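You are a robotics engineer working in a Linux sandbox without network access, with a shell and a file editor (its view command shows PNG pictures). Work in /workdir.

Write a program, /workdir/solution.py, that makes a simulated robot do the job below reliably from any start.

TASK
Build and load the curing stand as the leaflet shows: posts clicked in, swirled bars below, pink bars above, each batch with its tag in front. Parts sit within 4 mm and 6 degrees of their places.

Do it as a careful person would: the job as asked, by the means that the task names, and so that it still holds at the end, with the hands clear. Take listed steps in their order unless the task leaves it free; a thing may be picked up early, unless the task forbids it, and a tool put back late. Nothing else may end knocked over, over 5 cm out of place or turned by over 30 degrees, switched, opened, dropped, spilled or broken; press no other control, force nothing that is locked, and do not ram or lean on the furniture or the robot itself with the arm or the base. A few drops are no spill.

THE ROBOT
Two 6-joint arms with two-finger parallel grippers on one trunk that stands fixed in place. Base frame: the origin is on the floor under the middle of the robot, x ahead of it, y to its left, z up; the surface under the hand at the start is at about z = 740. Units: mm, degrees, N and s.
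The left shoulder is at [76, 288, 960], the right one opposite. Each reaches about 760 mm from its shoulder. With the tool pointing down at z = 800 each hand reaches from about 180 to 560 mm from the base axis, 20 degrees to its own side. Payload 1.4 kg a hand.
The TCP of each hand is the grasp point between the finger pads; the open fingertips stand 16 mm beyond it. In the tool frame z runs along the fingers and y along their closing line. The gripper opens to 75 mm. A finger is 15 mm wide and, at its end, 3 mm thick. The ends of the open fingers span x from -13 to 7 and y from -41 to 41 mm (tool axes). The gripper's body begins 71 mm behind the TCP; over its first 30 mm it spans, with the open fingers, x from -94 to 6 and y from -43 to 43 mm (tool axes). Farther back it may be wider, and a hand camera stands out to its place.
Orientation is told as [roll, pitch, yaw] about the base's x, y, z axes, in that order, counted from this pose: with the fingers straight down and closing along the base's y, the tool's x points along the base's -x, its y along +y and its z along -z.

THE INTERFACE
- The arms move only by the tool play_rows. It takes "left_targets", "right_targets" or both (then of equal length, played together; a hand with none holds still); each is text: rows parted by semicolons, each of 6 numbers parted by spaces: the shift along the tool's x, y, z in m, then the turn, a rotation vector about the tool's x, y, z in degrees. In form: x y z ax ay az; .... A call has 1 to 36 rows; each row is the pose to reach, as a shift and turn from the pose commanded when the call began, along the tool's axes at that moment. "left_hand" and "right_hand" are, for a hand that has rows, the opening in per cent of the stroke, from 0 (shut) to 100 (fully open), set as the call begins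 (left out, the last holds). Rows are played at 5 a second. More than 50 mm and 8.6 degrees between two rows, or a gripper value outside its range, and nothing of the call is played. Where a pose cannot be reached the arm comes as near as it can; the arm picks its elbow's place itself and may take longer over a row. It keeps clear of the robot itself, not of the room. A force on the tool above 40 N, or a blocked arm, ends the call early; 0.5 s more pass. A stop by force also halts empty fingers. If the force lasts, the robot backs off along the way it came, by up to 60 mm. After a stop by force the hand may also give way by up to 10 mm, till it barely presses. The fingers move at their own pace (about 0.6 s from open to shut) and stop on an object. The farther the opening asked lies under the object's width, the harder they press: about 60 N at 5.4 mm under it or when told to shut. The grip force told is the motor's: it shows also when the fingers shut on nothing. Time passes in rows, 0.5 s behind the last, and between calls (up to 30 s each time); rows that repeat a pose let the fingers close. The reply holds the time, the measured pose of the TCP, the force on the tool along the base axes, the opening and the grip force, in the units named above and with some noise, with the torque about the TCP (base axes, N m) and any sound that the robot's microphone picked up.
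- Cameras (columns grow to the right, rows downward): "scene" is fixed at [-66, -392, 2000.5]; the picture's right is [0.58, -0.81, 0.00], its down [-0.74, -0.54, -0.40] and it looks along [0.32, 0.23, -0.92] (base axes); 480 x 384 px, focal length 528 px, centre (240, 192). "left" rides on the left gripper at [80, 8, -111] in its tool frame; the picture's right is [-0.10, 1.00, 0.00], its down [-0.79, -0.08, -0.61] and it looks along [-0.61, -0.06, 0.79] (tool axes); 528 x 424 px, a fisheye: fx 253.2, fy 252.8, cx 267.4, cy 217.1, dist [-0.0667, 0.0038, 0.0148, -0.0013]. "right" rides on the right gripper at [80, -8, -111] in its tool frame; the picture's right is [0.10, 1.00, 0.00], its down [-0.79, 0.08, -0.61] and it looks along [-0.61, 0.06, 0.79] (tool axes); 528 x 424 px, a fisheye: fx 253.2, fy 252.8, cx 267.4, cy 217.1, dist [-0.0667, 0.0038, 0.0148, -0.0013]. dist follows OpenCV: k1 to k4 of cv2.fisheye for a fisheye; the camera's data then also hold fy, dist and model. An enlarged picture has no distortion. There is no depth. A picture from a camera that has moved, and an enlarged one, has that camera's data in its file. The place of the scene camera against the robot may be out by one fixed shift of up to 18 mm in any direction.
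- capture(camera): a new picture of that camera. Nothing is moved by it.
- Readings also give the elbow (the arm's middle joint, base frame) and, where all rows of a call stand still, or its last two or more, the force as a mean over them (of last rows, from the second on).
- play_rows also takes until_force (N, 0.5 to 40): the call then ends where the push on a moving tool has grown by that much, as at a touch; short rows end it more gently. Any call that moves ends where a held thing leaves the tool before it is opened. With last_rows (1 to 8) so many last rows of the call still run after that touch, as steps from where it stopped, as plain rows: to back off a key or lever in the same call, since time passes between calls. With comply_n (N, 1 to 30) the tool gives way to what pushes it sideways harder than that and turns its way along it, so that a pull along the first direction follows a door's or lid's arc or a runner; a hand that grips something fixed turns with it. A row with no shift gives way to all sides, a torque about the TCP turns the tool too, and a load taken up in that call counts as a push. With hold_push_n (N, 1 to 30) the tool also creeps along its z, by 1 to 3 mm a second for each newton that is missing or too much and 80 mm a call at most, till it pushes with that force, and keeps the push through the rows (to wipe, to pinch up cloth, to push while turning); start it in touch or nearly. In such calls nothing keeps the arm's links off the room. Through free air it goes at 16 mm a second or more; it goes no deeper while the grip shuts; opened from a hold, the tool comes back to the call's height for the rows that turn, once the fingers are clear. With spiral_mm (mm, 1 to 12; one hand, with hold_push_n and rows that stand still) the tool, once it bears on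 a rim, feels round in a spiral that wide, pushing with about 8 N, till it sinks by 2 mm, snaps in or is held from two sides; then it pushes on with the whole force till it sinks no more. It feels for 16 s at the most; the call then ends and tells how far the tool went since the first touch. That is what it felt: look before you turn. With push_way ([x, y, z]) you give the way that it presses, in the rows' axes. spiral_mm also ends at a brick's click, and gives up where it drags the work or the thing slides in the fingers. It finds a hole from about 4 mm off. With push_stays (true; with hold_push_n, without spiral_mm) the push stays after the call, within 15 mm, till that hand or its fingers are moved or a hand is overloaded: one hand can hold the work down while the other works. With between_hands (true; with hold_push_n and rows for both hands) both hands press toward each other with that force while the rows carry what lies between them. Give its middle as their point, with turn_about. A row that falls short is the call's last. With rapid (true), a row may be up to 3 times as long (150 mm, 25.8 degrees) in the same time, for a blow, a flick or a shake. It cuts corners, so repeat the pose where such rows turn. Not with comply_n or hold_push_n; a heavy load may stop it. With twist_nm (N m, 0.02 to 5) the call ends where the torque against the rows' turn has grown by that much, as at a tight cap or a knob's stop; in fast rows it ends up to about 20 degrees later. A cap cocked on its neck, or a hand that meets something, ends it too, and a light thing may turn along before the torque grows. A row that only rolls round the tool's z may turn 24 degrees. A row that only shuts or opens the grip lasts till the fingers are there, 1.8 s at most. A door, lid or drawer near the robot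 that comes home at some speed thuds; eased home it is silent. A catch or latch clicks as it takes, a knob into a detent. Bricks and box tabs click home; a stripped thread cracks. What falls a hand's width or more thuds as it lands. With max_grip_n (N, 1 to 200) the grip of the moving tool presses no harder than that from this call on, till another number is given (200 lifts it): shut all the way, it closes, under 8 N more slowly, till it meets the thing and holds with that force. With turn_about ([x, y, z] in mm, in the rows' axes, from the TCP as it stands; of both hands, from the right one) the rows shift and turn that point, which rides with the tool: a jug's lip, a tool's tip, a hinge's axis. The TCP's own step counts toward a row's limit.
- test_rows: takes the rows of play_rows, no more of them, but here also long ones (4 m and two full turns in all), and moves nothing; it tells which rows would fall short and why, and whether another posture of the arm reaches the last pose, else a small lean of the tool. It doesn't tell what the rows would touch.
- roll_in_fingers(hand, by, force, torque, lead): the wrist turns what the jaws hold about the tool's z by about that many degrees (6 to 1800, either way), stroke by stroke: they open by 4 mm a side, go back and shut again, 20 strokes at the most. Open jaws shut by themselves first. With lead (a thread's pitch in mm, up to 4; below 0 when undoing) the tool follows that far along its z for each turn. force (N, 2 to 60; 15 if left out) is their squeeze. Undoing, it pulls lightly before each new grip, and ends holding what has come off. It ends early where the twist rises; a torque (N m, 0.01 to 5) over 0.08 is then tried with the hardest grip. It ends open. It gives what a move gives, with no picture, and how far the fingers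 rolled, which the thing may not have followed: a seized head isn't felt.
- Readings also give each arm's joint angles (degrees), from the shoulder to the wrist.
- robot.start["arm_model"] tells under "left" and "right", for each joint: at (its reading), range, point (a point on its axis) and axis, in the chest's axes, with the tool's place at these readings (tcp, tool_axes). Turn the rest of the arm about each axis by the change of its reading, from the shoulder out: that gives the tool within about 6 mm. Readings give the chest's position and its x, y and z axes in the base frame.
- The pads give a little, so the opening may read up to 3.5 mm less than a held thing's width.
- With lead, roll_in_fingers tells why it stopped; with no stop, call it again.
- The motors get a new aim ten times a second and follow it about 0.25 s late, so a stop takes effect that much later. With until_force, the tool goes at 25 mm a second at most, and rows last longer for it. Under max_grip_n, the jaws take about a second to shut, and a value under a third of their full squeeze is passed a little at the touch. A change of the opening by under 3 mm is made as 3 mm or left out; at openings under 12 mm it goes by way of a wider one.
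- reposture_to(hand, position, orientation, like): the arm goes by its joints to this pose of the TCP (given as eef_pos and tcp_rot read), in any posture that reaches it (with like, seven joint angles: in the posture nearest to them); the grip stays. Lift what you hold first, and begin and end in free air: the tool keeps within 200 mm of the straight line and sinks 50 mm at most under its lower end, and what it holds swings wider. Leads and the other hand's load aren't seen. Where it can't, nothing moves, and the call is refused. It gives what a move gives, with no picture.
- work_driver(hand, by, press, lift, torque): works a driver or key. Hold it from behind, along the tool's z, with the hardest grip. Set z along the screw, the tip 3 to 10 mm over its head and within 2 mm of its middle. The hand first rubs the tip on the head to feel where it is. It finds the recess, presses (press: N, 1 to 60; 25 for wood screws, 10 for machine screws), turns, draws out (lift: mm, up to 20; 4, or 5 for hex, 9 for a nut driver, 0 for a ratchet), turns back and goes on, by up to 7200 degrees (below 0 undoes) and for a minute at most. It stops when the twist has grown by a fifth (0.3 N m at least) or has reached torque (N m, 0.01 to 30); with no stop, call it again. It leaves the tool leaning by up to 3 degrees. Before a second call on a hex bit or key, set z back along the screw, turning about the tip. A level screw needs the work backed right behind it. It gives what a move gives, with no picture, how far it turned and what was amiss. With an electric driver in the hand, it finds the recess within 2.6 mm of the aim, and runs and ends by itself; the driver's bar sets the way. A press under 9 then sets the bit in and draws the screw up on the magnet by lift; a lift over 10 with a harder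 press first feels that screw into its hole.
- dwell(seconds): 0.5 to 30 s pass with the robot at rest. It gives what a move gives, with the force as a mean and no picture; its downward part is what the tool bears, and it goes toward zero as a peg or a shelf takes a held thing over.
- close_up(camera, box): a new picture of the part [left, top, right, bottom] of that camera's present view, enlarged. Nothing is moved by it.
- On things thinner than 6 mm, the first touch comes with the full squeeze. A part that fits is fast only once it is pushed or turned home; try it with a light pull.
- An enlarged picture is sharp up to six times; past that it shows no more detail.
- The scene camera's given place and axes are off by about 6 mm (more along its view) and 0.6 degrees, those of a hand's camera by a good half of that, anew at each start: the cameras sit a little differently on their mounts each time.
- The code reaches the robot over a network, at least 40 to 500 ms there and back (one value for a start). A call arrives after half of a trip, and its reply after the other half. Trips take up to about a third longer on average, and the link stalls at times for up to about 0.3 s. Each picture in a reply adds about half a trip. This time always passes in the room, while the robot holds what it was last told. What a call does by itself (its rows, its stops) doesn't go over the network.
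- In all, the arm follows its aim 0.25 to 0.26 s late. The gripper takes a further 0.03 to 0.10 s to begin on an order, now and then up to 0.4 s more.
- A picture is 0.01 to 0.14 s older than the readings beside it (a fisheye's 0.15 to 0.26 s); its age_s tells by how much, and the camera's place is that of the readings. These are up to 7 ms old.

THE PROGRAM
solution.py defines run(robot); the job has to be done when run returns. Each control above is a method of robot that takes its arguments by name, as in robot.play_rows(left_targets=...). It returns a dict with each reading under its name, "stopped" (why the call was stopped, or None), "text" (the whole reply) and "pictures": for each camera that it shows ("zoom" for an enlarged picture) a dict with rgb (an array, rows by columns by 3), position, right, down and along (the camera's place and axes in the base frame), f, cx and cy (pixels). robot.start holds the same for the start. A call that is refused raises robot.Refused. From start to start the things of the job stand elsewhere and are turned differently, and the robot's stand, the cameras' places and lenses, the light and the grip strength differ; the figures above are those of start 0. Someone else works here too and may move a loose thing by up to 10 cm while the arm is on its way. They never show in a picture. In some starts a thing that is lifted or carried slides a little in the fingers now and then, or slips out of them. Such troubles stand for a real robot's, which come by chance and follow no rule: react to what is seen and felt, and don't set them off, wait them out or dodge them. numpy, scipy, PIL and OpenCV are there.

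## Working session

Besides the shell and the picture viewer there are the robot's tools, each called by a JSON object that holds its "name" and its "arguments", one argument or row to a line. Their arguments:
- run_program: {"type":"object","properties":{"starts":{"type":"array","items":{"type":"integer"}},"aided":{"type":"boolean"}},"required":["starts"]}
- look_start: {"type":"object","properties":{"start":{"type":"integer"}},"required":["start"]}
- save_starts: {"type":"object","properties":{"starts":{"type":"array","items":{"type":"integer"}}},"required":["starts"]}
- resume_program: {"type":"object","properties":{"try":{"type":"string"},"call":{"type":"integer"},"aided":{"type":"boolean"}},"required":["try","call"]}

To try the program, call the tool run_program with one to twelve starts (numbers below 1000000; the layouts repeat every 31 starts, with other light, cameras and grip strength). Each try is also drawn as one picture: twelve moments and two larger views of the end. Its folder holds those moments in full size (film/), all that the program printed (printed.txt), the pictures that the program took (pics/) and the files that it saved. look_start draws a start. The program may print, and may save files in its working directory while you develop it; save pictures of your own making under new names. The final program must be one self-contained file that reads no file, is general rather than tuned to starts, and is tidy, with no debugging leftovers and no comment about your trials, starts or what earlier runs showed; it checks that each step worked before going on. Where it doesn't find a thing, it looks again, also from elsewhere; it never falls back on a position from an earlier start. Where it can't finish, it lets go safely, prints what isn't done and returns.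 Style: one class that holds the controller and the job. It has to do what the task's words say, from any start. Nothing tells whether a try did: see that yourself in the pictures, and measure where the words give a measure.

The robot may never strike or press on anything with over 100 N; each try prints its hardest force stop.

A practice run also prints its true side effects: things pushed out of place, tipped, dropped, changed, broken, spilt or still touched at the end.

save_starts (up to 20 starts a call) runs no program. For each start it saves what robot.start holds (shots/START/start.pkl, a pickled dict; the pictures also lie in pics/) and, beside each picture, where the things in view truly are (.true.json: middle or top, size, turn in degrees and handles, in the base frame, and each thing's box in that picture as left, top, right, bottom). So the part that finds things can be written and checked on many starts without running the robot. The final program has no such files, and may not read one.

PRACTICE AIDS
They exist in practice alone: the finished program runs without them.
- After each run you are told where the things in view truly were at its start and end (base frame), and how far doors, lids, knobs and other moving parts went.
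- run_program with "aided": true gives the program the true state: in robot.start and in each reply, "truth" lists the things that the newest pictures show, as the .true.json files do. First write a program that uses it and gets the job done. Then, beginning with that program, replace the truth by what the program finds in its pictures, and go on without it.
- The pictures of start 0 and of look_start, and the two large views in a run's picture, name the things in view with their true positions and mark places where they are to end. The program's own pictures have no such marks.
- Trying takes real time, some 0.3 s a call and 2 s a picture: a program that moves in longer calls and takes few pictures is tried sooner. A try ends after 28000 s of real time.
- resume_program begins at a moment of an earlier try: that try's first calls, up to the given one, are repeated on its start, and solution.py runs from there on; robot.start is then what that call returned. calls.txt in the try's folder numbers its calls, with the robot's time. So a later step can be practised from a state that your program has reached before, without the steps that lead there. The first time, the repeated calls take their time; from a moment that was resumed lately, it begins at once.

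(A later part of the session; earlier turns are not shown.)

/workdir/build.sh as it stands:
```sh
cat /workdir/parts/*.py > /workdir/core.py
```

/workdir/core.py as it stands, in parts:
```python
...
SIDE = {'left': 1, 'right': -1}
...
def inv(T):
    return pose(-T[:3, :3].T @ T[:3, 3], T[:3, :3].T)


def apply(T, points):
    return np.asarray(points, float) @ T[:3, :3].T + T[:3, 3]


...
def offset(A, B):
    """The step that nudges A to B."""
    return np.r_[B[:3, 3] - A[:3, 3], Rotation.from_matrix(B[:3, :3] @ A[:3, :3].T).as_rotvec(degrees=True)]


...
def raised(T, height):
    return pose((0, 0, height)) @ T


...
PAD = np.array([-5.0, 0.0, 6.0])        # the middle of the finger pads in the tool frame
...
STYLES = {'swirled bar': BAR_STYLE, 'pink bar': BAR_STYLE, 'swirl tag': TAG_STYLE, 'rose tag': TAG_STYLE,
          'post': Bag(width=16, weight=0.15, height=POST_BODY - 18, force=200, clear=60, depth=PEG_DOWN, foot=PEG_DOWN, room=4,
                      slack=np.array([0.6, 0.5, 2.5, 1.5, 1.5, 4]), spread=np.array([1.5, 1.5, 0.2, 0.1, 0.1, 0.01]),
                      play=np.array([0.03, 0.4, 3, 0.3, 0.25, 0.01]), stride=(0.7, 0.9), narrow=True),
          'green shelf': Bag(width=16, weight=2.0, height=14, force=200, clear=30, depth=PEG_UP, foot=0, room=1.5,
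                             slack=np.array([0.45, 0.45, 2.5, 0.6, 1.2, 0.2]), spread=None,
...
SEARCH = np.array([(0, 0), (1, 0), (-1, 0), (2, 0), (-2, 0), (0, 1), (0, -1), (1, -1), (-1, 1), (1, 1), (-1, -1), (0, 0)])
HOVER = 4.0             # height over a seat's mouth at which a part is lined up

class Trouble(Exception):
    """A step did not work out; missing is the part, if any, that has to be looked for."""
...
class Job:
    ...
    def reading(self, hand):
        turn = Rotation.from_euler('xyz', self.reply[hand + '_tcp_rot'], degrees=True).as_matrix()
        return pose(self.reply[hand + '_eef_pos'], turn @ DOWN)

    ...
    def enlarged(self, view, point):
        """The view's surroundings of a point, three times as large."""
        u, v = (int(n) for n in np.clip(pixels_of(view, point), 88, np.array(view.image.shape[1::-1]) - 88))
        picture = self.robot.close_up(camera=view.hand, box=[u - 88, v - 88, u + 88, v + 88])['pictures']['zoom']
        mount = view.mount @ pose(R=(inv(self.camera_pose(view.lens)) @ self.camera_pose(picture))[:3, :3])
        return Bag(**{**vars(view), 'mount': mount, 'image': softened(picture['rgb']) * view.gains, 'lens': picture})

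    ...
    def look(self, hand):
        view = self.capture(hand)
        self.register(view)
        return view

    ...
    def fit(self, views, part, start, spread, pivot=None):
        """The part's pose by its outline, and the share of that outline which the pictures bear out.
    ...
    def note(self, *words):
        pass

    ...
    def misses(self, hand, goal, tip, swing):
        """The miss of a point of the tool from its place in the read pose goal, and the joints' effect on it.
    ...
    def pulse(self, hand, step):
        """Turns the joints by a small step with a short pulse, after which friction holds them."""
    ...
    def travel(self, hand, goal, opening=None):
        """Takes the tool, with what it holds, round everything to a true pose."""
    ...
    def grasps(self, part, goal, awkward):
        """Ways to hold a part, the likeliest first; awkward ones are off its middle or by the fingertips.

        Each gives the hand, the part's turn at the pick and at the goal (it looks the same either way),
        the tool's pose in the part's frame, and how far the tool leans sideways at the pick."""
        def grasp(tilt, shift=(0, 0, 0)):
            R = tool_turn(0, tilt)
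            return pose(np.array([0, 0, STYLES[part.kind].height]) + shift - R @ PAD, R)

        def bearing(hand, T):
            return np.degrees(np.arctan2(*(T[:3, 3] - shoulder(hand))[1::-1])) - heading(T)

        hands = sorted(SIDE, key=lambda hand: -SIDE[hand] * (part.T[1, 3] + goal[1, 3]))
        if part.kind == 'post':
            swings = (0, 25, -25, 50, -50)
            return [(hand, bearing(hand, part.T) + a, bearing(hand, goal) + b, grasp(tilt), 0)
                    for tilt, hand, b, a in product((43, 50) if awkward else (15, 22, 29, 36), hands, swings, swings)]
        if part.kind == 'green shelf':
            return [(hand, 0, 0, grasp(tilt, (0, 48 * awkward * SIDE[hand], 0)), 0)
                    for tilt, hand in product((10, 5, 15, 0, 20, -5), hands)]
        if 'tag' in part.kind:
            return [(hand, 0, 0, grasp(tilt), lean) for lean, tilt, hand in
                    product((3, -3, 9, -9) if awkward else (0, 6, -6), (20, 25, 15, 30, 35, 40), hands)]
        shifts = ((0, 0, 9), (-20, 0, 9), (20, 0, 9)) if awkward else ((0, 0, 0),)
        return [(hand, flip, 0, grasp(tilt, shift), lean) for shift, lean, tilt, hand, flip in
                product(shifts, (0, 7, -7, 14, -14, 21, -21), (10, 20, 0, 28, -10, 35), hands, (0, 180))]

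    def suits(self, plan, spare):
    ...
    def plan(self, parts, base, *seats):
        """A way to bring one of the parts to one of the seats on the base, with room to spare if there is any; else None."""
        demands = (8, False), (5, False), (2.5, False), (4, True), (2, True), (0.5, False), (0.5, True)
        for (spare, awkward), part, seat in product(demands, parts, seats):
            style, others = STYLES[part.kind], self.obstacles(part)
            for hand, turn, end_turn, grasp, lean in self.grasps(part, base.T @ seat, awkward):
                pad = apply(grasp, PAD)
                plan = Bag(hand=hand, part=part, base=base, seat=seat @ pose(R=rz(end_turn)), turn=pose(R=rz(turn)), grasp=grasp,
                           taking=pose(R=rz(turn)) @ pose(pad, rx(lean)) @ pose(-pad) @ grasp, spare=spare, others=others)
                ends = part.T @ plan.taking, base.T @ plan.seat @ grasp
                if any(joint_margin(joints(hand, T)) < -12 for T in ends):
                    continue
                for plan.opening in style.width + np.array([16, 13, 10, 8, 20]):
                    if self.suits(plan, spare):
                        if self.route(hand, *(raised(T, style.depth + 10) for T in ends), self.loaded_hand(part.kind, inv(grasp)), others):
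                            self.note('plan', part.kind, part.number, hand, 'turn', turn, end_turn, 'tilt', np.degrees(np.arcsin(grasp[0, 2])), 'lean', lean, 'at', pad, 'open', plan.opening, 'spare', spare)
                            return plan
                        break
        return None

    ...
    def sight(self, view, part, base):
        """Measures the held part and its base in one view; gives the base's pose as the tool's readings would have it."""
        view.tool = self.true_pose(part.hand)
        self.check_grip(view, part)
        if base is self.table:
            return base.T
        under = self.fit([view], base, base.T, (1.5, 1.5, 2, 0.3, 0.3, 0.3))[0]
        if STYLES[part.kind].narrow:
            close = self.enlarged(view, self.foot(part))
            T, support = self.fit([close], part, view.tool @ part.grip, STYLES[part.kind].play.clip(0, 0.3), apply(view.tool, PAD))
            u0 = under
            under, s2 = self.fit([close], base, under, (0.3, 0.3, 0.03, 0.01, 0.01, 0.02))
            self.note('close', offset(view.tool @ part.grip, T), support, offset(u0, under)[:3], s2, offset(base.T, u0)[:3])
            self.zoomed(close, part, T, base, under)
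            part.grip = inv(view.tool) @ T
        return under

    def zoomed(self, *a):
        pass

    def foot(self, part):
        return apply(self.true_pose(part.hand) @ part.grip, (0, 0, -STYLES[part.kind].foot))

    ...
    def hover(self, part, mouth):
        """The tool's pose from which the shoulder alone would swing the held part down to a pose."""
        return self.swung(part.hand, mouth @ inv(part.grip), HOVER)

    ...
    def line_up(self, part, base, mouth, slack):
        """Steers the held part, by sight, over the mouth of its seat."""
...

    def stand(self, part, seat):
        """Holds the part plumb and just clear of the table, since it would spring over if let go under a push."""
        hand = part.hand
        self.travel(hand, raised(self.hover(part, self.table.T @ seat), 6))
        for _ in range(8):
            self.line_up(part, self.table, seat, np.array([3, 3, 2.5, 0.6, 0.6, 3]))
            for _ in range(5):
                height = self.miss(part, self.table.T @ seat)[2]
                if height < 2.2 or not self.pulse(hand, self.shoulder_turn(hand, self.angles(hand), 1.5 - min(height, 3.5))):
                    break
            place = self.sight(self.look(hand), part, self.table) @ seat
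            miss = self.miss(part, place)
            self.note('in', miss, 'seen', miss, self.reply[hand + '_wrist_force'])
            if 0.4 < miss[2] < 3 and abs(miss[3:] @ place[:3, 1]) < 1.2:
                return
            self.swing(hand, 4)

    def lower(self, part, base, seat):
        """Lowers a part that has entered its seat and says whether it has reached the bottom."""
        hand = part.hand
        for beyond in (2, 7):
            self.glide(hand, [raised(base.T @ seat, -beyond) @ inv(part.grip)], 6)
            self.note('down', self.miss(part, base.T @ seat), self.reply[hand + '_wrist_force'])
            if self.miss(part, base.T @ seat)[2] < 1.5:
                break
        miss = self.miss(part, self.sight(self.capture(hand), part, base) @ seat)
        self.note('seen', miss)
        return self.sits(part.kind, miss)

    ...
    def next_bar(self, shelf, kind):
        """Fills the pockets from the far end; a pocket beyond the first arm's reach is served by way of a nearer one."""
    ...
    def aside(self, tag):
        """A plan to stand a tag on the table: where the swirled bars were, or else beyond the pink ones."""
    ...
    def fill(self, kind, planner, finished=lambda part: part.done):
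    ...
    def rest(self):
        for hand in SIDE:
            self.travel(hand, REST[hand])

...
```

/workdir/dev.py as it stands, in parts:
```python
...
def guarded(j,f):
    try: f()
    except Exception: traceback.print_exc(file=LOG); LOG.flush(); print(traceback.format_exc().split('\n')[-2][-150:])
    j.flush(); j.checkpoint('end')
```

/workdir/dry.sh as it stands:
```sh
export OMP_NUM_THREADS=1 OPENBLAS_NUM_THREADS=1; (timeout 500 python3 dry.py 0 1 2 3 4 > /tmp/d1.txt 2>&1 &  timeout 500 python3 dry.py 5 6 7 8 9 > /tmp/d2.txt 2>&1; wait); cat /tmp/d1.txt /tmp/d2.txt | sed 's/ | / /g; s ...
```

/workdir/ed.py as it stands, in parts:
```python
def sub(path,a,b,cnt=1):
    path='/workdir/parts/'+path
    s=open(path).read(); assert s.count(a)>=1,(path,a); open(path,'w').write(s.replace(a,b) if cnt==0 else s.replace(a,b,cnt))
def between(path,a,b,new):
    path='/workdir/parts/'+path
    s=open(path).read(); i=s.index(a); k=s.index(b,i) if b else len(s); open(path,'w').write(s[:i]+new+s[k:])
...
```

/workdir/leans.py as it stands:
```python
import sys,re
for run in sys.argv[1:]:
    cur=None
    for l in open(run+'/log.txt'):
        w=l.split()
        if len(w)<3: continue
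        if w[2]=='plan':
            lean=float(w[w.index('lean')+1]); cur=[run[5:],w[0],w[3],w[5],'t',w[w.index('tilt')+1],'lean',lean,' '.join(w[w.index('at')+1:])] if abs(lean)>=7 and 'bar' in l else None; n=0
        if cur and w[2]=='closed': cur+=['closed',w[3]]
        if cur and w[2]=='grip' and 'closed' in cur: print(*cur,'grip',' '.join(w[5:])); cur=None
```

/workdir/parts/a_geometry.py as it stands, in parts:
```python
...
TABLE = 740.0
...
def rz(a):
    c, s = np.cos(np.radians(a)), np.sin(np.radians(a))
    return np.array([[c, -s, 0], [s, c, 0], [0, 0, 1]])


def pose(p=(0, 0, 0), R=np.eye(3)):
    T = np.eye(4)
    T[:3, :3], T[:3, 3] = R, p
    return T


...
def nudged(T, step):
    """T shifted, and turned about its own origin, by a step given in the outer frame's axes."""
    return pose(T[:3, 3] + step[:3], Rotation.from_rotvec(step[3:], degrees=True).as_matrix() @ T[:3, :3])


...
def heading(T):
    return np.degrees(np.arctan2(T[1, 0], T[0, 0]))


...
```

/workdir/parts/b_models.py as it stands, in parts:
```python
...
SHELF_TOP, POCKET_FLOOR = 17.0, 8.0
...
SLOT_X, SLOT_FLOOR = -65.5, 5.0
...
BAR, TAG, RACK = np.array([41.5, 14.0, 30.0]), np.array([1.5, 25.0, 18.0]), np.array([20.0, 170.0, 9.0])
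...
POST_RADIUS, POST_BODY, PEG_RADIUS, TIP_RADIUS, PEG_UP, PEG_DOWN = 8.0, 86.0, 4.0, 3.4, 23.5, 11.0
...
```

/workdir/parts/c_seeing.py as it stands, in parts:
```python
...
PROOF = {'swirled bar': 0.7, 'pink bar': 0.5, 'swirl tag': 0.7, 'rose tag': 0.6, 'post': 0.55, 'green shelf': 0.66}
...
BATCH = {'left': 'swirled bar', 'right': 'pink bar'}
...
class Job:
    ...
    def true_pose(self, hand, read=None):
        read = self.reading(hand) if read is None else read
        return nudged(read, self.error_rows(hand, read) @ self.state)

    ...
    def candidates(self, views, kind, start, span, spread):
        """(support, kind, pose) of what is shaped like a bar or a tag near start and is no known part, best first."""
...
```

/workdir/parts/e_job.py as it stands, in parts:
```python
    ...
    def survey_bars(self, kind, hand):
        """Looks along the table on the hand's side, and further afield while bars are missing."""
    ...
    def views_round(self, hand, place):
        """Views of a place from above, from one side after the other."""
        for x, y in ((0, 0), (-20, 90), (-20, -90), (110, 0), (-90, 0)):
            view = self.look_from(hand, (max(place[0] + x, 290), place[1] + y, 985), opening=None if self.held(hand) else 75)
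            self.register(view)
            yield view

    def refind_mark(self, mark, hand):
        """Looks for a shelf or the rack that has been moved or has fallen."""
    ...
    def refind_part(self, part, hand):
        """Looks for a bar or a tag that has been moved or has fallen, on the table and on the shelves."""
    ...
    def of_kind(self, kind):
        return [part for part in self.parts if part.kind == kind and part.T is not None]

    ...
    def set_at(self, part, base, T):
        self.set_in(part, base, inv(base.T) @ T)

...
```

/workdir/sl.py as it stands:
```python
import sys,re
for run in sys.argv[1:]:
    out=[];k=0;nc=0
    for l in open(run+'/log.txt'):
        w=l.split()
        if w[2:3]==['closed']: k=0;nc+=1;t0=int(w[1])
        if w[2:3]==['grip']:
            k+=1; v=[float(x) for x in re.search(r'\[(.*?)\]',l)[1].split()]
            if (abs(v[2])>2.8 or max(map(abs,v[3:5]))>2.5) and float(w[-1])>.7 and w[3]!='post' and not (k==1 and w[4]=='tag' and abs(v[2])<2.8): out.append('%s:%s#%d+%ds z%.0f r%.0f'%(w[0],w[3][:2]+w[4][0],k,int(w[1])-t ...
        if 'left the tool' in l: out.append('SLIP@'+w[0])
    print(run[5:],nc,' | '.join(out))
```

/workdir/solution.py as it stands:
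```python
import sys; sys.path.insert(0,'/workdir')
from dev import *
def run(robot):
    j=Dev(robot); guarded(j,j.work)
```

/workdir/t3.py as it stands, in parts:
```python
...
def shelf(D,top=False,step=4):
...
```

```bash
cd /workdir && python3 leans.py runs/03[0-3]_* | grep -E 'lean -?(14|21)' | cut -c1-170; for r in runs/033_start36 runs/033_start63 runs/033_start65; do echo $r; awk '/CHECKPOINT rose_tag/{c++} c==1{print} /CHECKPOINT post/{if(c==1)exit}' $r/log.txt | grep -vE 'pulse|glide' | cut -c1-150 | head -30; done
```

```text
030_start4 23 swirled 9 t 20.00 lean 14.0 [0.00 0.00 22.0] open 44 spare 4 closed 27.90 grip [-4.0 -0.07 -4.0 0.09 2.28 0.00] 0.86
030_start7 26 swirled 7 t 10.00 lean 14.0 [0.00 0.00 22.0] open 44 spare 4 closed 27.60 grip [3.2 -0.01 -2.99 -0.10 3.4 -0.03] 0.93
030_start8 28 swirled 10 t 10.00 lean 14.0 [0.00 0.00 13.0] open 44 spare 2.50 closed 27.70 grip [3.9 -0.10 -3.1 0.16 -1.98 -0.15] 0.97
031_start33 29 swirled 12 t 20.00 lean -21.0 [20.0 0.00 22.0] open 48 spare 2 closed 27.80 grip [0.20 -0.18 1.12 0.22 -0.79 0.14] 0.92
031_start38 26 swirled 7 t 10.00 lean 14.0 [0.00 0.00 22.0] open 44 spare 4 closed 27.80 grip [-1.71 -0.14 2.37 -0.15 -1.47 0.11] 0.93
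033_start36 611 pink 15 t 20.00 lean -14.0 [0.00 0.00 22.0] open 44 spare 4 closed 27.90 grip [0.27 -0.08 1.07 0.40 -1.25 -0.03] 0.88
033_start39 28 swirled 10 t 10.00 lean 14.0 [0.00 0.00 13.0] open 44 spare 2.50 closed 27.80 grip [0.06 0.03 -0.09 0.12 0.02 -0.13] 0.84
033_start63 545 pink 17 t 35.00 lean 14.0 [0.00 0.00 13.0] open 48 spare 8 closed 27.80 grip [-0.61 0.02 1.05 0.05 -0.97 0.02] 0.74
033_start65 646 pink 13 t 35.00 lean 14.0 [0.00 0.00 13.0] open 48 spare 5 closed 27.60 grip [0.93 0.01 -6.4 0.24 -1.33 -0.03] 0.79
runs/033_start36
348 635 CHECKPOINT rose_tag
351 649 look right [517.0 -227.1 818.2] jump [1.02 -1.96 2.94 0.06 -0.18 -0.00] b1.00 r1.00
351 649 follow rose tag 20 [-0.50 -0.34 0.01 -0.01 -0.27 0.36] 0.97
353 651 trim right 1.2x* 1.3y 0.5x [0.78 -0.36 1.26 0.61 0.13 0.06] st [-0.07 -0.02 -0.23 -0.20 0.14 -0.18]
354 653 trim right 0.8y [0.35 0.77 0.95 0.33 -0.06 0.04] st [-0.07 -0.02 -0.23 -0.20 0.14 -0.18]
354 653 at grasp [0.38 0.78 0.89 0.33 -0.07 0.02]
355 656 closed 50.70 13.40
359 668 look right [255.8 150.8 780.5] jump [-1.07 1.68 -4.3 -0.13 -0.02 0.20] b1.00 g1.00
359 668 grip rose tag [0.16 -0.58 0.59 -2.51 -1.01 0.11] 0.97
359 668 miss [2.65 0.52 -1.07 2.84 1.50 -0.80]
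361 671 trim right 4.7r* 2.7r* 0.9r [0.61 -1.13 -1.07 -0.57 0.42 -0.23] st [-0.17 0.08 -0.32 -0.28 0.00 -0.26]
362 671 look right [259.2 148.3 777.0] jump [0.04 0.30 -0.80 -0.10 -0.04 0.06] b1.00 g1.00
362 671 grip rose tag [-0.07 -0.07 0.36 -0.48 -0.10 0.05] 0.92
362 671 miss [-0.63 0.83 1.68 1.15 -0.28 0.15]
364 674 trim right 1.9r* 1.4r* 0.7r [1.28 0.21 -0.62 -0.40 -0.00 -0.25] st [-0.17 0.28 -0.24 -0.11 0.06 -0.26]
365 674 look right [259.7 149.6 777.6] jump [-0.23 0.30 -0.21 -0.03 -0.04 0.06] b0.99 g1.00
365 674 grip rose tag [-0.00 0.12 0.04 0.24 -0.84 0.10] 0.91
365 674 miss [-1.41 -0.79 0.72 0.17 0.86 0.15]
366 676 trim right 1.4p* 0.5z [0.66 -0.98 -1.33 -0.13 0.09 -0.12] st [-0.25 0.28 -0.24 -0.14 0.04 -0.26]
367 676 look right [259.6 148.0 777.3] jump [0.08 -0.00 0.20 -0.08 -0.07 0.04] b1.00 g1.00
367 676 grip rose tag [-0.10 -0.05 -0.05 -0.22 0.47 -0.04] 0.94
367 676 miss [-0.73 0.78 1.31 0.42 -0.49 0.11]
371 680 look right [259.7 147.7 776.8] jump [-0.31 0.18 0.12 -0.00 -0.02 -0.00] b1.00 g1.00
371 680 grip rose tag [-0.06 0.06 -0.00 0.28 0.31 -0.01] 0.94
371 680 in [1.39 0.04 2.27 0.19 0.64 -0.14] seen [1.39 0.04 2.27 0.19 0.64 -0.14] [-1.40 -1.00 0.90]
374 683 look right [258.9 144.9 807.2] jump [-0.56 -0.17 -0.92 0.05 0.10 0.04] b0.99 g1.00
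374 683 result rose tag [-0.56 0.93 -0.38 4.1 -1.41 -0.38] 0.68
374 683 plan post 6 left turn -34.46 -31.32 tilt 29.00 lean 0 at [0.00 0.00 68.0] open 32 spare 8
374 683 CHECKPOINT post
runs/033_start63
254 490 CHECKPOINT rose_tag
258 506 look right [566.5 -94.3 821.0] jump [0.86 0.24 3.9 0.22 -0.22 0.37] b1.00 r1.00
258 506 follow rose tag 20 [-0.13 0.19 0.15 -0.01 0.99 0.20] 0.99
260 510 trim right 2.1z* 1.4y 0.5x [0.72 -0.31 0.03 0.77 -0.34 0.06] st [0.06 0.03 0.04 0.10 -0.03 0.13]
262 514 trim right 1.4z* 0.7y [0.59 -0.69 1.14 0.23 -0.12 0.04] st [0.06 0.12 0.04 0.13 0.07 0.13]
262 514 at grasp [0.59 -0.66 1.09 0.24 -0.11 0.03]
263 517 closed 50.70 11.70
266 526 look right [357.1 -320.5 785.0] jump [0.31 0.36 -0.60 0.25 0.16 -0.29] b1.00 g1.00
266 526 grip rose tag [0.17 -0.48 0.42 -1.14 -0.71 -0.03] 0.96
266 526 miss [2.82 0.14 -5.8 0.35 0.68 0.33]
268 530 trim right 2.3z* 1.2x* 0.3z [-1.12 0.67 -0.73 0.05 -0.10 0.03] st [0.10 -0.00 -0.16 0.13 0.11 0.12]
269 530 look right [355.1 -319.6 778.3] jump [-0.13 -0.06 -0.55 -0.03 0.11 0.08] b1.00 g1.00
269 530 grip rose tag [-0.02 0.07 0.25 0.41 0.07 -0.02] 0.89
269 530 miss [0.51 -0.70 1.08 -0.44 -0.08 -0.09]
271 532 look right [355.0 -318.8 776.8] jump [0.37 -0.22 0.12 0.10 -0.02 -0.08] b1.00 g1.00
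271 532 grip rose tag [-0.02 -0.08 0.08 0.01 0.06 -0.03] 0.81
271 532 in [1.20 1.22 1.38 0.39 -0.36 0.16] seen [1.20 1.22 1.38 0.39 -0.36 0.16] [-2.10 -0.30 1.20]
274 537 look right [355.1 -318.3 809.9] jump [-0.54 0.40 -0.52 0.03 0.15 -0.01] b1.00 g1.00
274 537 result rose tag [0.98 0.27 0.69 0.01 0.22 -0.18] 0.94
274 537 plan post 6 left turn -21.60 -12.96 tilt 22.00 lean 0 at [0.00 0.00 68.0] open 32 spare 8
274 537 CHECKPOINT post
runs/033_start65
412 668 CHECKPOINT rose_tag
415 682 look right [587.8 -163.3 814.8] jump [1.49 -1.86 2.67 0.28 -0.08 -0.54] b1.00 r0.97
415 682 follow rose tag 20 [-0.16 -0.12 0.05 0.02 0.29 0.07] 0.97
415 682 trim right 0.6y [-0.10 -0.81 0.27 0.05 0.27 -0.88] st [0.07 0.16 -0.10 0.21 0.08 -0.21]
416 684 trim right 0.6x [0.62 0.40 0.32 0.03 -0.10 0.42] st [0.07 0.16 -0.10 0.21 0.08 -0.21]
416 684 at grasp [0.63 0.41 0.29 0.03 -0.09 0.42]
417 687 closed 50.40 11.90
421 700 look right [253.0 197.4 777.4] jump [-1.29 -0.09 -4.4 -0.22 -0.01 0.36] b1.00 g1.00
421 700 grip rose tag [0.13 -1.35 0.32 -5.6 0.12 -0.02] 1.00
421 700 miss [5.5 5.5 1.37 6.3 -0.11 -1.13]
423 703 look right [258.6 196.5 777.4] jump [-1.75 1.49 -1.26 0.03 -0.15 0.35] b1.00 g1.00
423 703 grip rose tag [-0.05 -0.16 0.27 -0.72 0.19 -0.01] 1.00
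423 703 miss [-0.42 3.4 0.20 1.11 -0.23 0.20]
424 705 trim right 1.8r* 0.6y [1.30 2.08 0.83 0.16 -0.10 0.01] st [0.07 0.16 -0.07 0.11 0.05 -0.21]
425 705 look right [259.7 201.3 778.4] jump [0.21 -0.01 0.27 -0.01 -0.04 -0.01] b1.00 g1.00
425 705 grip rose tag [0.02 -0.04 0.03 -0.08 0.17 -0.03] 1.00
425 705 miss [-1.38 -1.67 -1.14 -0.08 -0.04 0.04]
427 707 look right [259.0 200.1 774.6] jump [0.36 -0.36 -0.04 -0.04 0.02 -0.05] b1.00 g1.00
427 707 grip rose tag [-0.11 0.05 0.16 0.20 0.42 -0.04] 1.00
427 707 in [1.30 2.26 1.40 0.26 0.46 -0.02] seen [1.30 2.26 1.40 0.26 0.46 -0.02] [-1.20 -3.0 -0.20]
430 711 look right [259.1 199.4 804.5] jump [-0.12 -0.57 -0.95 0.04 0.17 -0.04] b1.00 g1.00
430 711 result rose tag [0.14 0.96 1.03 0.20 0.32 -0.80] 1.00
430 711 plan post 6 left turn -26.10 -23.16 tilt 36.00 lean 0 at [0.00 0.00 68.0] open 32 spare 8
430 711 CHECKPOINT post
```

```bash
cd /workdir && cat ed.py && cat > /tmp/e8.py <<'EOF'
import sys; sys.path.insert(0,'/workdir')
from ed import *
# lean 21 only as a last resort
sub(F,'''        """Ways to hold a part, the likeliest first; awkward ones are off its middle or by the fingertips.
''','''        """Ways to hold a part, the likeliest first; awkward ones (1 or 2) are off its middle, by the fingertips or steep.
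''')
sub(F,"(0, 48 * awkward * SIDE[hand], 0)","(0, 48 * SIDE[hand] if awkward else 0, 0)")
sub(F,'''        return [(hand, flip, 0, grasp(tilt, shift), lean) for shift, lean, tilt, hand, flip in
                product(shifts, (0, 7, -7, 14, -14, 21, -21), (10, 20, 0, 28, -10, 35), hands, (0, 180))]
''','''        leans = (17, -17, 21, -21) if awkward == 2 else (0, 7, -7, 14, -14)
        return [(hand, flip, 0, grasp(tilt, shift), lean) for lean, shift, tilt, hand, flip in
                product(leans, shifts, (10, 20, 0, 28, -10, 35), hands, (0, 180))]
''')
sub(F,"demands = (8, False), (5, False), (2.5, False), (4, True), (2, True), (0.5, False), (0.5, True)",
      "demands = (8, 0), (5, 0), (2.5, 0), (4, 1), (2, 1), (2, 2), (0.5, 0), (0.5, 1), (0.5, 2)")
between(F,"        if base is self.table:\n            return base.T\n","    def zoomed(",'''        under = base.T if base is self.table else self.fit([view], base, base.T, (1.5, 1.5, 2, 0.3, 0.3, 0.3))[0]
        if STYLES[part.kind].narrow:
            close, play = self.enlarged(view, self.foot(part)), STYLES[part.kind].play.clip(0, (0.3, 0.3, 0.3, 0.3, 1, 0.3))
            T = self.fit([close], part, view.tool @ part.grip, play, apply(view.tool, PAD))[0]
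            if base is not self.table:
                under = self.fit([close], base, under, (0.3, 0.3, 0.03, 0.01, 0.01, 0.02))[0]
            self.note('close', offset(view.tool @ part.grip, T), offset(base.T, under)[:3])
            self.zoomed(close, part, T, base, under)
            part.grip = inv(view.tool) @ T
        return under

''')
between(F,"    def stand(self, part, seat):","    def lower(",'''    def stand(self, part, seat):
        """Holds the part plumb and just clear of the table: a drop would rock it over, and so would a push that is let go.

        The shoulder and the wrist share the work, but the last steps are left to the wrist."""
        hand, tip = part.hand, apply(part.grip, (0, 0, -STYLES[part.kind].foot))
        self.travel(hand, raised(self.hover(part, self.table.T @ seat), 6))
        self.line_up(part, self.table, seat, np.array([3, 3, 2.5, 0.6, 0.6, 3]))
        for k in range(40):
            if k % 4 == 0:
                self.sight(self.look(hand), part, self.table)
            place, J = self.table.T @ seat, self.misses(hand, self.reading(hand), tip, False)[1]
            measure = np.array([np.eye(6)[2], np.r_[0, 0, 0, place[:3, 1]]])
            miss, effect = measure @ self.miss(part, place) - (DROP, 0), (measure @ J)[:, [1, 3]]
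            self.note('stand', k, miss)
            if abs(miss[0]) < 0.5 and abs(miss[1]) < 1:
                if k % 4 == 0:
                    return
                continue
            shoulder_step, wrist_step = 0, -miss[0] / effect[0, 1]
            if abs(miss[1] + wrist_step * effect[1, 1]) > 0.9:
                shoulder_step, wrist_step = np.linalg.solve(effect, (max(0.3 * miss[0], 0.7), 0) - miss)
            self.pulse(hand, np.r_[0, shoulder_step, 0, wrist_step, 0, 0].clip(-1.5, 1.5))
        raise Trouble('the %s does not come to rest over the table' % part.kind)

''')
sub(C,"HOVER = 4.0 ","DROP = 0.7              # height from which a tag is stood on the table\nHOVER = 4.0 ")
EOF
python3 /tmp/e8.py && sh build.sh && sed -n '/def stand/,/def lower/p' core.py | head -5; sh dry.sh
```

```text
def sub(path,a,b,cnt=1):
    path='/workdir/parts/'+path
    s=open(path).read(); assert s.count(a)>=1,(path,a); open(path,'w').write(s.replace(a,b) if cnt==0 else s.replace(a,b,cnt))
def between(path,a,b,new):
    path='/workdir/parts/'+path
    s=open(path).read(); i=s.index(a); k=s.index(b,i) if b else len(s); open(path,'w').write(s[:i]+new+s[k:])
A,B,C,D,E,F='a_geometry.py b_models.py c_seeing.py d_moving.py e_job.py f_job.py'.split()
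    def stand(self, part, seat):
        """Holds the part plumb and just clear of the table: a drop would rock it over, and so would a push that is let go.

        The shoulder and the wrist share the work, but the last steps are left to the wrist."""
        hand, tip = part.hand, apply(part.grip, (0, 0, -STYLES[part.kind].foot))
0 OK 6s sw13Rt10l14 sw14Rt10 sw15Rt20 sw16Lt28 sw17Lt20 sw18Lt10 sw19Lt20l-6 ro20Rt20l6 po6Lt29 po3Rt15 po5Rt22 po4Rt15 gr1Rt0 pi7Rt28l-7 pi8Rt10 pi9Rt10 pi10Rt10 pi11Rt10 pi12Rt10 ro20Rt20
1 OK 18s sw13Lt35 sw14Lt20 sw15Lt20 sw16Lt10 sw17Lt10 sw18Lt20 sw19Lt20l-6 ro20Rt30l3~ po6Lt29 po3Rt36 po5Lt29 po4Rt36 gr1Lt15 pi7Lt20 pi8Lt35l14 pi9Rt35 pi10Rt28 pi11Rt20 pi12Rt10l7 ro20Lt20
2 OK 10s sw13Rt28l14 sw14Lt28 sw15Lt20 sw16Lt10 sw17Lt10 sw18Lt20 sw19Lt20l-6 ro20Rt25l6 po6Lt22 po3Rt15 po5Lt29 po4Rt22 gr1Rt0@0,-48,14~ pi8Rt35 pi9Rt28 pi10Rt20 pi11Rt10 pi12Rt10 pi7Rt0l14! ro20Lt20
3 OK 13s sw13Rt28 sw15Rt35l-7 sw14Lt28 sw16Lt20 sw17Lt10 sw18Lt28 sw19Lt25l-6 ro20Rt25l6 po6Lt36 po3Rt29 po5Lt36~ po4Rt36 gr1Rt15~ pi7Lt35l14~ pi8Rt35 pi9Rt28 pi10Rt20 pi11Rt20 pi12Rt20 ro20Lt20
4 OK 8s sw14Lt10 sw13Lt20l14 sw15Lt10 sw16Lt10 sw17Lt10 sw18Lt10 sw19Lt20l-6 ro20Rt20l6 po6Lt15 po3Rt29 po5Lt22 po4Lt29 gr1Lt0 pi7Lt10l-7 pi8Lt28 pi9Lt20 pi10Rt28 pi11Rt20 pi12Rt10 ro20Rt20
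5 OK 8s sw14Rt20 sw15Rt35 sw13Lt35l-7 sw16Lt20 sw17Lt10 sw18Lt10 sw19Lt20l-6 ro20Rt20l6 po6Lt29 po3Rt15 po5Lt36 po4Rt15 gr1Rt0 pi8Rt20 pi7Rt20l-14 pi9Rt10 pi10Rt10 pi11Rt10 pi12Rt0l7 ro20Rt20
6 OK 26s sw13Lt20l7 sw14Lt10 sw15Lt10 sw16Lt10 sw17Lt10 sw18Lt20 sw19Lt20l-6 ro20Rt20l6 po6Lt22 po3Rt36 po5Lt29 po4Rt36 gr1Lt0! pi8Lt20 pi9Lt28 pi10Rt35@-20,0,22~ pi11Rt28~ pi12Rt28 pi7Rt28l14@-20,0,22~ ro20Rt25
7 OK 6s sw13Rt28l7 sw14Rt10 sw15Lt28 sw16Lt20 sw17Lt10 sw18Lt10 sw19Lt40 ro20Rt20l6 po6Lt29 po3Rt15 po5Lt36 po4Rt22 gr1Rt0 pi7Rt28l-7 pi8Rt20l7 pi9Rt10 pi10Rt10 pi11Rt10 pi12Rt10 ro20Rt20
8 OK 9s sw13Lt20l-14 sw14Lt10 sw15Lt10 sw16Lt10 sw17Lt10 sw18Lt10 sw19Lt20l-6 ro20Rt20l6 po6Lt15 po3Rt29 po5Lt22 po4Rt36 gr1Lt0 pi7Lt28l-7 pi8Lt20 pi9Lt20l14 pi10Rt28 pi11Rt20 pi12Rt10 ro20Rt20
9 OK 17s sw13Rt10 sw14Rt20 sw15Rt20 sw16Rt35l-7 sw17Lt28 sw18Lt28l7 sw19Lt40 ro20Rt20l6 po6Lt43~ po3Rt22 po5Rt36 po4Rt29 gr1Rt10 pi7Rt28 pi8Rt20 pi9Rt10 pi10Rt10 pi11Rt10 pi12Rt20l-14 ro20Rt20
```

```bash
cd /workdir && grep -l "left the tool" runs/*/log.txt; for f in $(grep -l "left the tool" runs/*/log.txt); do grep -B7 -A4 "left the tool" $f | grep -v pulse | cut -c1-190; done; python3 sl.py runs/03[0-3]_* | tail -30
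```

```text
runs/026_start2/log.txt
runs/030_start5/log.txt
runs/031_start34/log.txt
31 111 look left [194.1 209.5 837.4] jump [1.88 -0.29 -0.23 0.02 -0.83 -0.24] b0.96 g0.97 r1.00
31 111 follow swirled bar 9 [1.06 -4.3 -0.07 -0.04 0.24 0.51] 0.79
31 111 follow swirled bar 11 [0.52 -2.64 -0.44 -0.07 -0.17 0.20] 0.92
32 112 trim left [4.2 1.42] [-1.27 0.52 0.84 0.12 -0.50 -0.14] bias [0.01 -0.20 -0.25 -0.03 0.00 -0.03] [0.14 0.05 0.00 0.03 -0.00 -0.03]
33 115 glide left [-5.6 1.23 -0.89 -0.11 2.03 0.84]
34 116 trim left [5.8 0.52] [0.19 0.33 0.11 -0.90 0.06 -0.63] bias [0.01 -0.21 -0.25 -0.03 0.00 0.02] [0.14 0.06 0.00 0.03 -0.00 -0.08]
34 116 at grasp [0.22 0.22 0.17 -0.94 0.05 -0.60]
35 118 STOP stopped in row 1 (left hand): the held thing left the tool; the commanded pose is now the measured one
35 118 closed 27.70 29.60
36 120 glide left [3.3 -1.37 0.77 -0.33 -0.75 -0.31]
38 129 glide left [-3.5 1.82 -4.1 0.61 0.56 -0.08]
39 129 look left [419.4 -95.8 818.3] jump [0.26 1.57 -0.79 -0.12 -0.06 0.01] b1.00 r1.00
481 1102 trim right 5.4y* 5.6y* 5.6y* 5.5y* 5.5y* [-2.92 5.2 5.6 1.61 0.49 0.57] st [0.27 0.39 0.07 0.30 0.46 0.48]
481 1102 at grasp [-2.75 5.2 5.6 1.64 0.46 0.50]
482 1104 closed 12.90 56.20
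483 1107 STOP stopped in row 6 (right hand): the held thing left the tool; the commanded pose is now the measured one [] 0.00
483 1107 TROUBLE the post slipped out
483 1107 CHECKPOINT trouble
Traceback (most recent call last):
  File "/workdir/dev.py", line 62, in guarded
188 307 trim left 0.9y [0.81 1.28 -0.40 0.22 0.35 1.04] st [-0.02 0.05 0.50 -0.04 -0.07 -0.30]
189 310 glide left [-1.10 -0.60 -0.33 0.02 -0.23 -0.40] q [-6.9 25.1 121.5 31.1 -25.9 -91.5] [0.16 0.21 -0.43 0.27 0.03 0.25] [-1.00 1.00 1.00 -1.00 -1.00 -1.00]
190 311 trim left 1.1x 0.5x [0.50 -0.30 0.57 -0.02 -0.49 -0.27] st [-0.02 0.05 0.50 -0.01 -0.07 -0.30]
190 311 at grasp [0.48 -0.28 0.47 -0.03 -0.50 -0.27]
191 314 closed 27.70 27.90
192 316 glide left [-0.36 -0.06 -0.27 0.09 0.16 0.33] q [-6.9 22.3 120.1 35.2 -25.9 -91.5] [0.06 0.03 -0.08 0.07 -0.07 -0.35] [0.00 -1.00 -1.00 1.00 0.00 1.00]
193 319 STOP stopped in row 5 (left hand): the held thing left the tool; the commanded pose is now the measured one [] 0.00
193 319 TROUBLE the swirled bar slipped out
193 319 CHECKPOINT trouble
194 324 glide left [-0.65 1.27 -1.32 0.39 0.35 0.31] q [-15.8 48.2 50.7 77.8 2.30 -65.6] [-0.10 -0.37 0.31 -0.47 -0.30 -0.20] [-1.00 1.00 -1.00 1.00 1.00 1.00]
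195 324 look left [505.9 224.8 915.7] jump [0.51 1.82 1.90 -0.32 -0.17 0.32] b0.98 g1.00 r1.00
030_start3 10 39:swb#1+10s z-3 r2 | 48:swb#5+19s z2 r3 | 74:swb#3+24s z-3 r-1 | 86:swb#5+37s z4 r-2 | 90:swb#6+42s z4 r-2 | 106:swb#7+62s z-3 r1 | 108:swb#8+64s z4 r3 | 120:swb#10+77s z5 r4 | 125:swb#11+83s z-4 r-4 | 128:swb#12+86s z-6 r-4 | 273:swb#1+9s z4 r-2
030_start4 11 34:swb#1+11s z-4 r2 | 253:rot#3+25s z-0 r5 | 264:rot#8+37s z-2 r10
030_start5 14 SLIP@483
030_start6 10 59:swb#1+11s z4 r-2 | 119:swb#1+11s z6 r-1 | 137:swb#1+9s z-3 r-1
030_start7 7 37:swb#1+9s z-3 r3
030_start8 8 38:swb#1+11s z-3 r-2 | 248:rot#1+12s z3 r3 | 252:rot#2+17s z-1 r-7 | 254:rot#3+20s z-0 r6 | 262:rot#5+31s z0 r-9 | 264:rot#6+34s z-1 r8
031_start31 0 
031_start32 9 315:swt#13+61s z-1 r-3 | 482:rot#17+86s z1 r3 | 487:rot#19+90s z-0 r-3 | 503:rot#22+107s z1 r3 | 508:rot#24+112s z-0 r-4 | 522:rot#26+127s z2 r8
031_start33 12 58:swb#5+28s z2 r3 | 114:swb#1+6s z-3 r-0 | 132:swb#9+24s z1 r4 | 144:swb#13+37s z1 r7 | 209:swb#1+11s z-2 r4 | 214:swb#2+17s z-3 r-3 | 219:swb#3+22s z-8 r-2 | 239:swb#7+45s z4 r-1 | 241:swb#8+47s z-3 r-0 | 253:swb#11+61s z-4 r1 | 268:swb#15+77s z-4 r2 | 331:swb#1+9s z-6 r-2
031_start34 9 39:swb#1+11s z5 r-5 | 41:swb#2+13s z-3 r6 | 53:swb#6+27s z-3 r3 | 80:swb#2+23s z-3 r-0 | 89:swb#3+34s z-7 r2 | 104:swb#6+51s z-5 r1 | 116:swb#7+66s z5 r-1 | 118:swb#8+68s z5 r-3 | 120:swb#9+70s z4 r-2 | 160:swb#12+119s z-4 r-1 | 177:swb#14+140s z-3 r3 | SLIP@193 | 220:swb#2+26s z-3 r4 | 317:swb#1+9s z4 r-1 | 360:swb#20+56s z-1 r3 | 370:swb#24+67s z3 r-3 | 433:swt#7+55s z2 r3 | 549:rot#24+96s z0 r24
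031_start37 9 75:swb#1+11s z-5 r-1 | 99:swb#7+40s z1 r3 | 370:rot#14+118s z-0 r-3
031_start38 20 
032_start31 4 
032_start32 4 
032_start33 4 
032_start37 4 
033_start35 6 132:swb#2+20s z-5 r1
033_start36 27 326:swt#4+25s z2 r3
033_start39 13 
033_start40 1 47:swb#5+21s z-0 r6 | 68:swb#12+43s z0 r6 | 169:swb#53+144s z1 r7 | 745:swb#288+724s z-3 r-2 | 768:swb#290+750s z-1 r3
033_start63 20 212:swt#1+9s z4 r3
033_start65 20 49:swb#5+28s z1 r6 | 291:swb#4+22s z1 r3 | 327:swb#18+69s z1 r4 | 339:swb#22+84s z1 r5 | 662:pib#1+12s z-6 r-1 | 791:pib#1+12s z-6 r-1
```

```bash
cd /workdir && cat > /tmp/e9.py <<'EOF'
import sys; sys.path.insert(0,'/workdir')
from ed import *
between(E,"    def refind_part(self, part, hand):","    def of_kind(",'''    def refind_part(self, part, hand):
        """Looks for a bar or a tag that has been moved or has fallen: where it was, on the table and on the shelves."""
        if part.base is self.rack:
            return self.refind_mark(self.rack, hand)
        last, views, foot, loose = part.T, [], STYLES[part.kind].foot, (2.5, 2.5, 4, 6, 4, 2.5)
        part.T = part.stripes = None
        grounds = [(self.table, TABLE + foot, (2.5, 2.5, 0.01, 0.01, 1, 2.5))]
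        if 'bar' in part.kind:
            grounds += [(shelf, shelf.T[2, 3] + 12 + foot, loose) for shelf in (self.bottom, self.green)]
        for view in self.views_round(hand, last[:2, 3]):
            views.append(view)
            if len(views) < 3:
                continue
            found = [(*self.fit(views, part, last, loose), part.base)] if part.base else []
            found += [(T, support - 0.08 * (base is not self.table), base) for base, z, spread in grounds
                      for support, kind, T in self.candidates(views, part.kind, pose((*last[:2, 3], z), rz(heading(last))), (150, 150), spread)
                      if kind == part.kind and (base is self.table or (np.abs(apply(inv(base.T), T[:3, 3])[:2]) < (57, 170)).all())]
            T, support, base = max(found, key=lambda item: item[1], default=(None, 0, None))
            self.note('refound', part.kind, support, None if T is None else offset(last, T))
            if support > PROOF[part.kind] + 0.05:
                return self.set_at(part, base, T)
        if 'bar' not in part.kind:
            raise Trouble('the %s was not found again' % part.kind)
        self.survey_bars(part.kind, 'left' if part.kind == BATCH['left'] else 'right')

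''')
EOF
python3 /tmp/e9.py && sh build.sh && cat > stress.py <<'EOF'
import sys; sys.path.insert(0,'/workdir')
from dev import *
class X(Dev):
    def tr(s,name):
        t=[x for x in (s.robot.truth or []) if 'tag' in x['name']]
        p=s.of_kind('rose tag')[0]; T=s.true_pose(p.hand)@p.grip if p.hand else p.T
        if t:
            x=min(t,key=lambda x:np.linalg.norm(np.array(x['centre'])-T[:3,3]))
            s.note('TRUTH',name,x['centre'],'tilt',x['tilt'],x['foot_top_z'],'believed',T[:3,3],'pitch',np.degrees(np.arcsin(T[2,0])),'roll',np.degrees(np.arcsin(T[2,1])))
    def stand(s,part,seat):
        super().stand(part,seat); s.tr('held')
    def let_go(s,part,base,seat):
        try: super().let_go(part,base,seat)
        finally:
            if base is s.table: s.tr('free')
    def fool(s,part,step):
        s.note('FOOL',part.kind,part.number,step)
        if part.number<3: part.T=nudged(part.T,np.array(step,float))
        else: s.set_at(part,part.base,nudged(part.T,np.array(step,float)))
    def build(s):
        bottom, green, slot = s.bottom, s.green, pose((SLOT_X, 0, SLOT_FLOOR + TAG[2]))
        swirl_tag, rose_tag = s.of_kind('swirl tag'), s.of_kind('rose tag')
        s.fill('swirled bar', lambda: s.next_bar(bottom, 'swirled bar'), lambda p: sum(b.done for b in s.of_kind('swirled bar'))>=5)
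        s.fool([b for b in s.of_kind('swirled bar') if not b.done][0],(-60,20,0,0,0,20))
        s.fill('swirled bar', lambda: s.next_bar(bottom, 'swirled bar'))
        s.fill('swirl tag', lambda: s.plan(swirl_tag, bottom, slot))
        s.fill('rose tag', lambda: s.aside(rose_tag[0]), lambda tag: tag.base is not s.rack)
        tag=rose_tag[0]
        for k in range(3):
            old=tag.seat
            s.fill('rose tag', lambda: s.plan([tag],s.table,old.copy()), lambda t: t.seat is not old and t.hand is None)
        s.fill('post', s.next_post)
        s.fool(green,(10,-55 if green.T[1,3]>0 else 55,0,0,0,8))
        s.fill('green shelf', lambda: s.plan([green], bottom, pose((0, 0, SHELF_TOP + POST_BODY))))
        s.fill('pink bar', lambda: s.next_bar(green, 'pink bar'), lambda p: sum(b.done for b in s.of_kind('pink bar'))>=5)
        b=[b for b in s.of_kind('pink bar') if not b.done][0]
        s.fool(b,(-70 if b.T[0,3]>350 else 70,-10,0,0,0,-15))
        s.fill('pink bar', lambda: s.next_bar(green, 'pink bar'))
        s.fool(tag,(40,20,0,0,0,10))
        s.fill('rose tag', lambda: s.plan(rose_tag, green, slot))
        s.rest()
def run(robot):
    j=X(robot); guarded(j,j.work)
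EOF
cp stress.py solution.py
```

```text
(no output)
```

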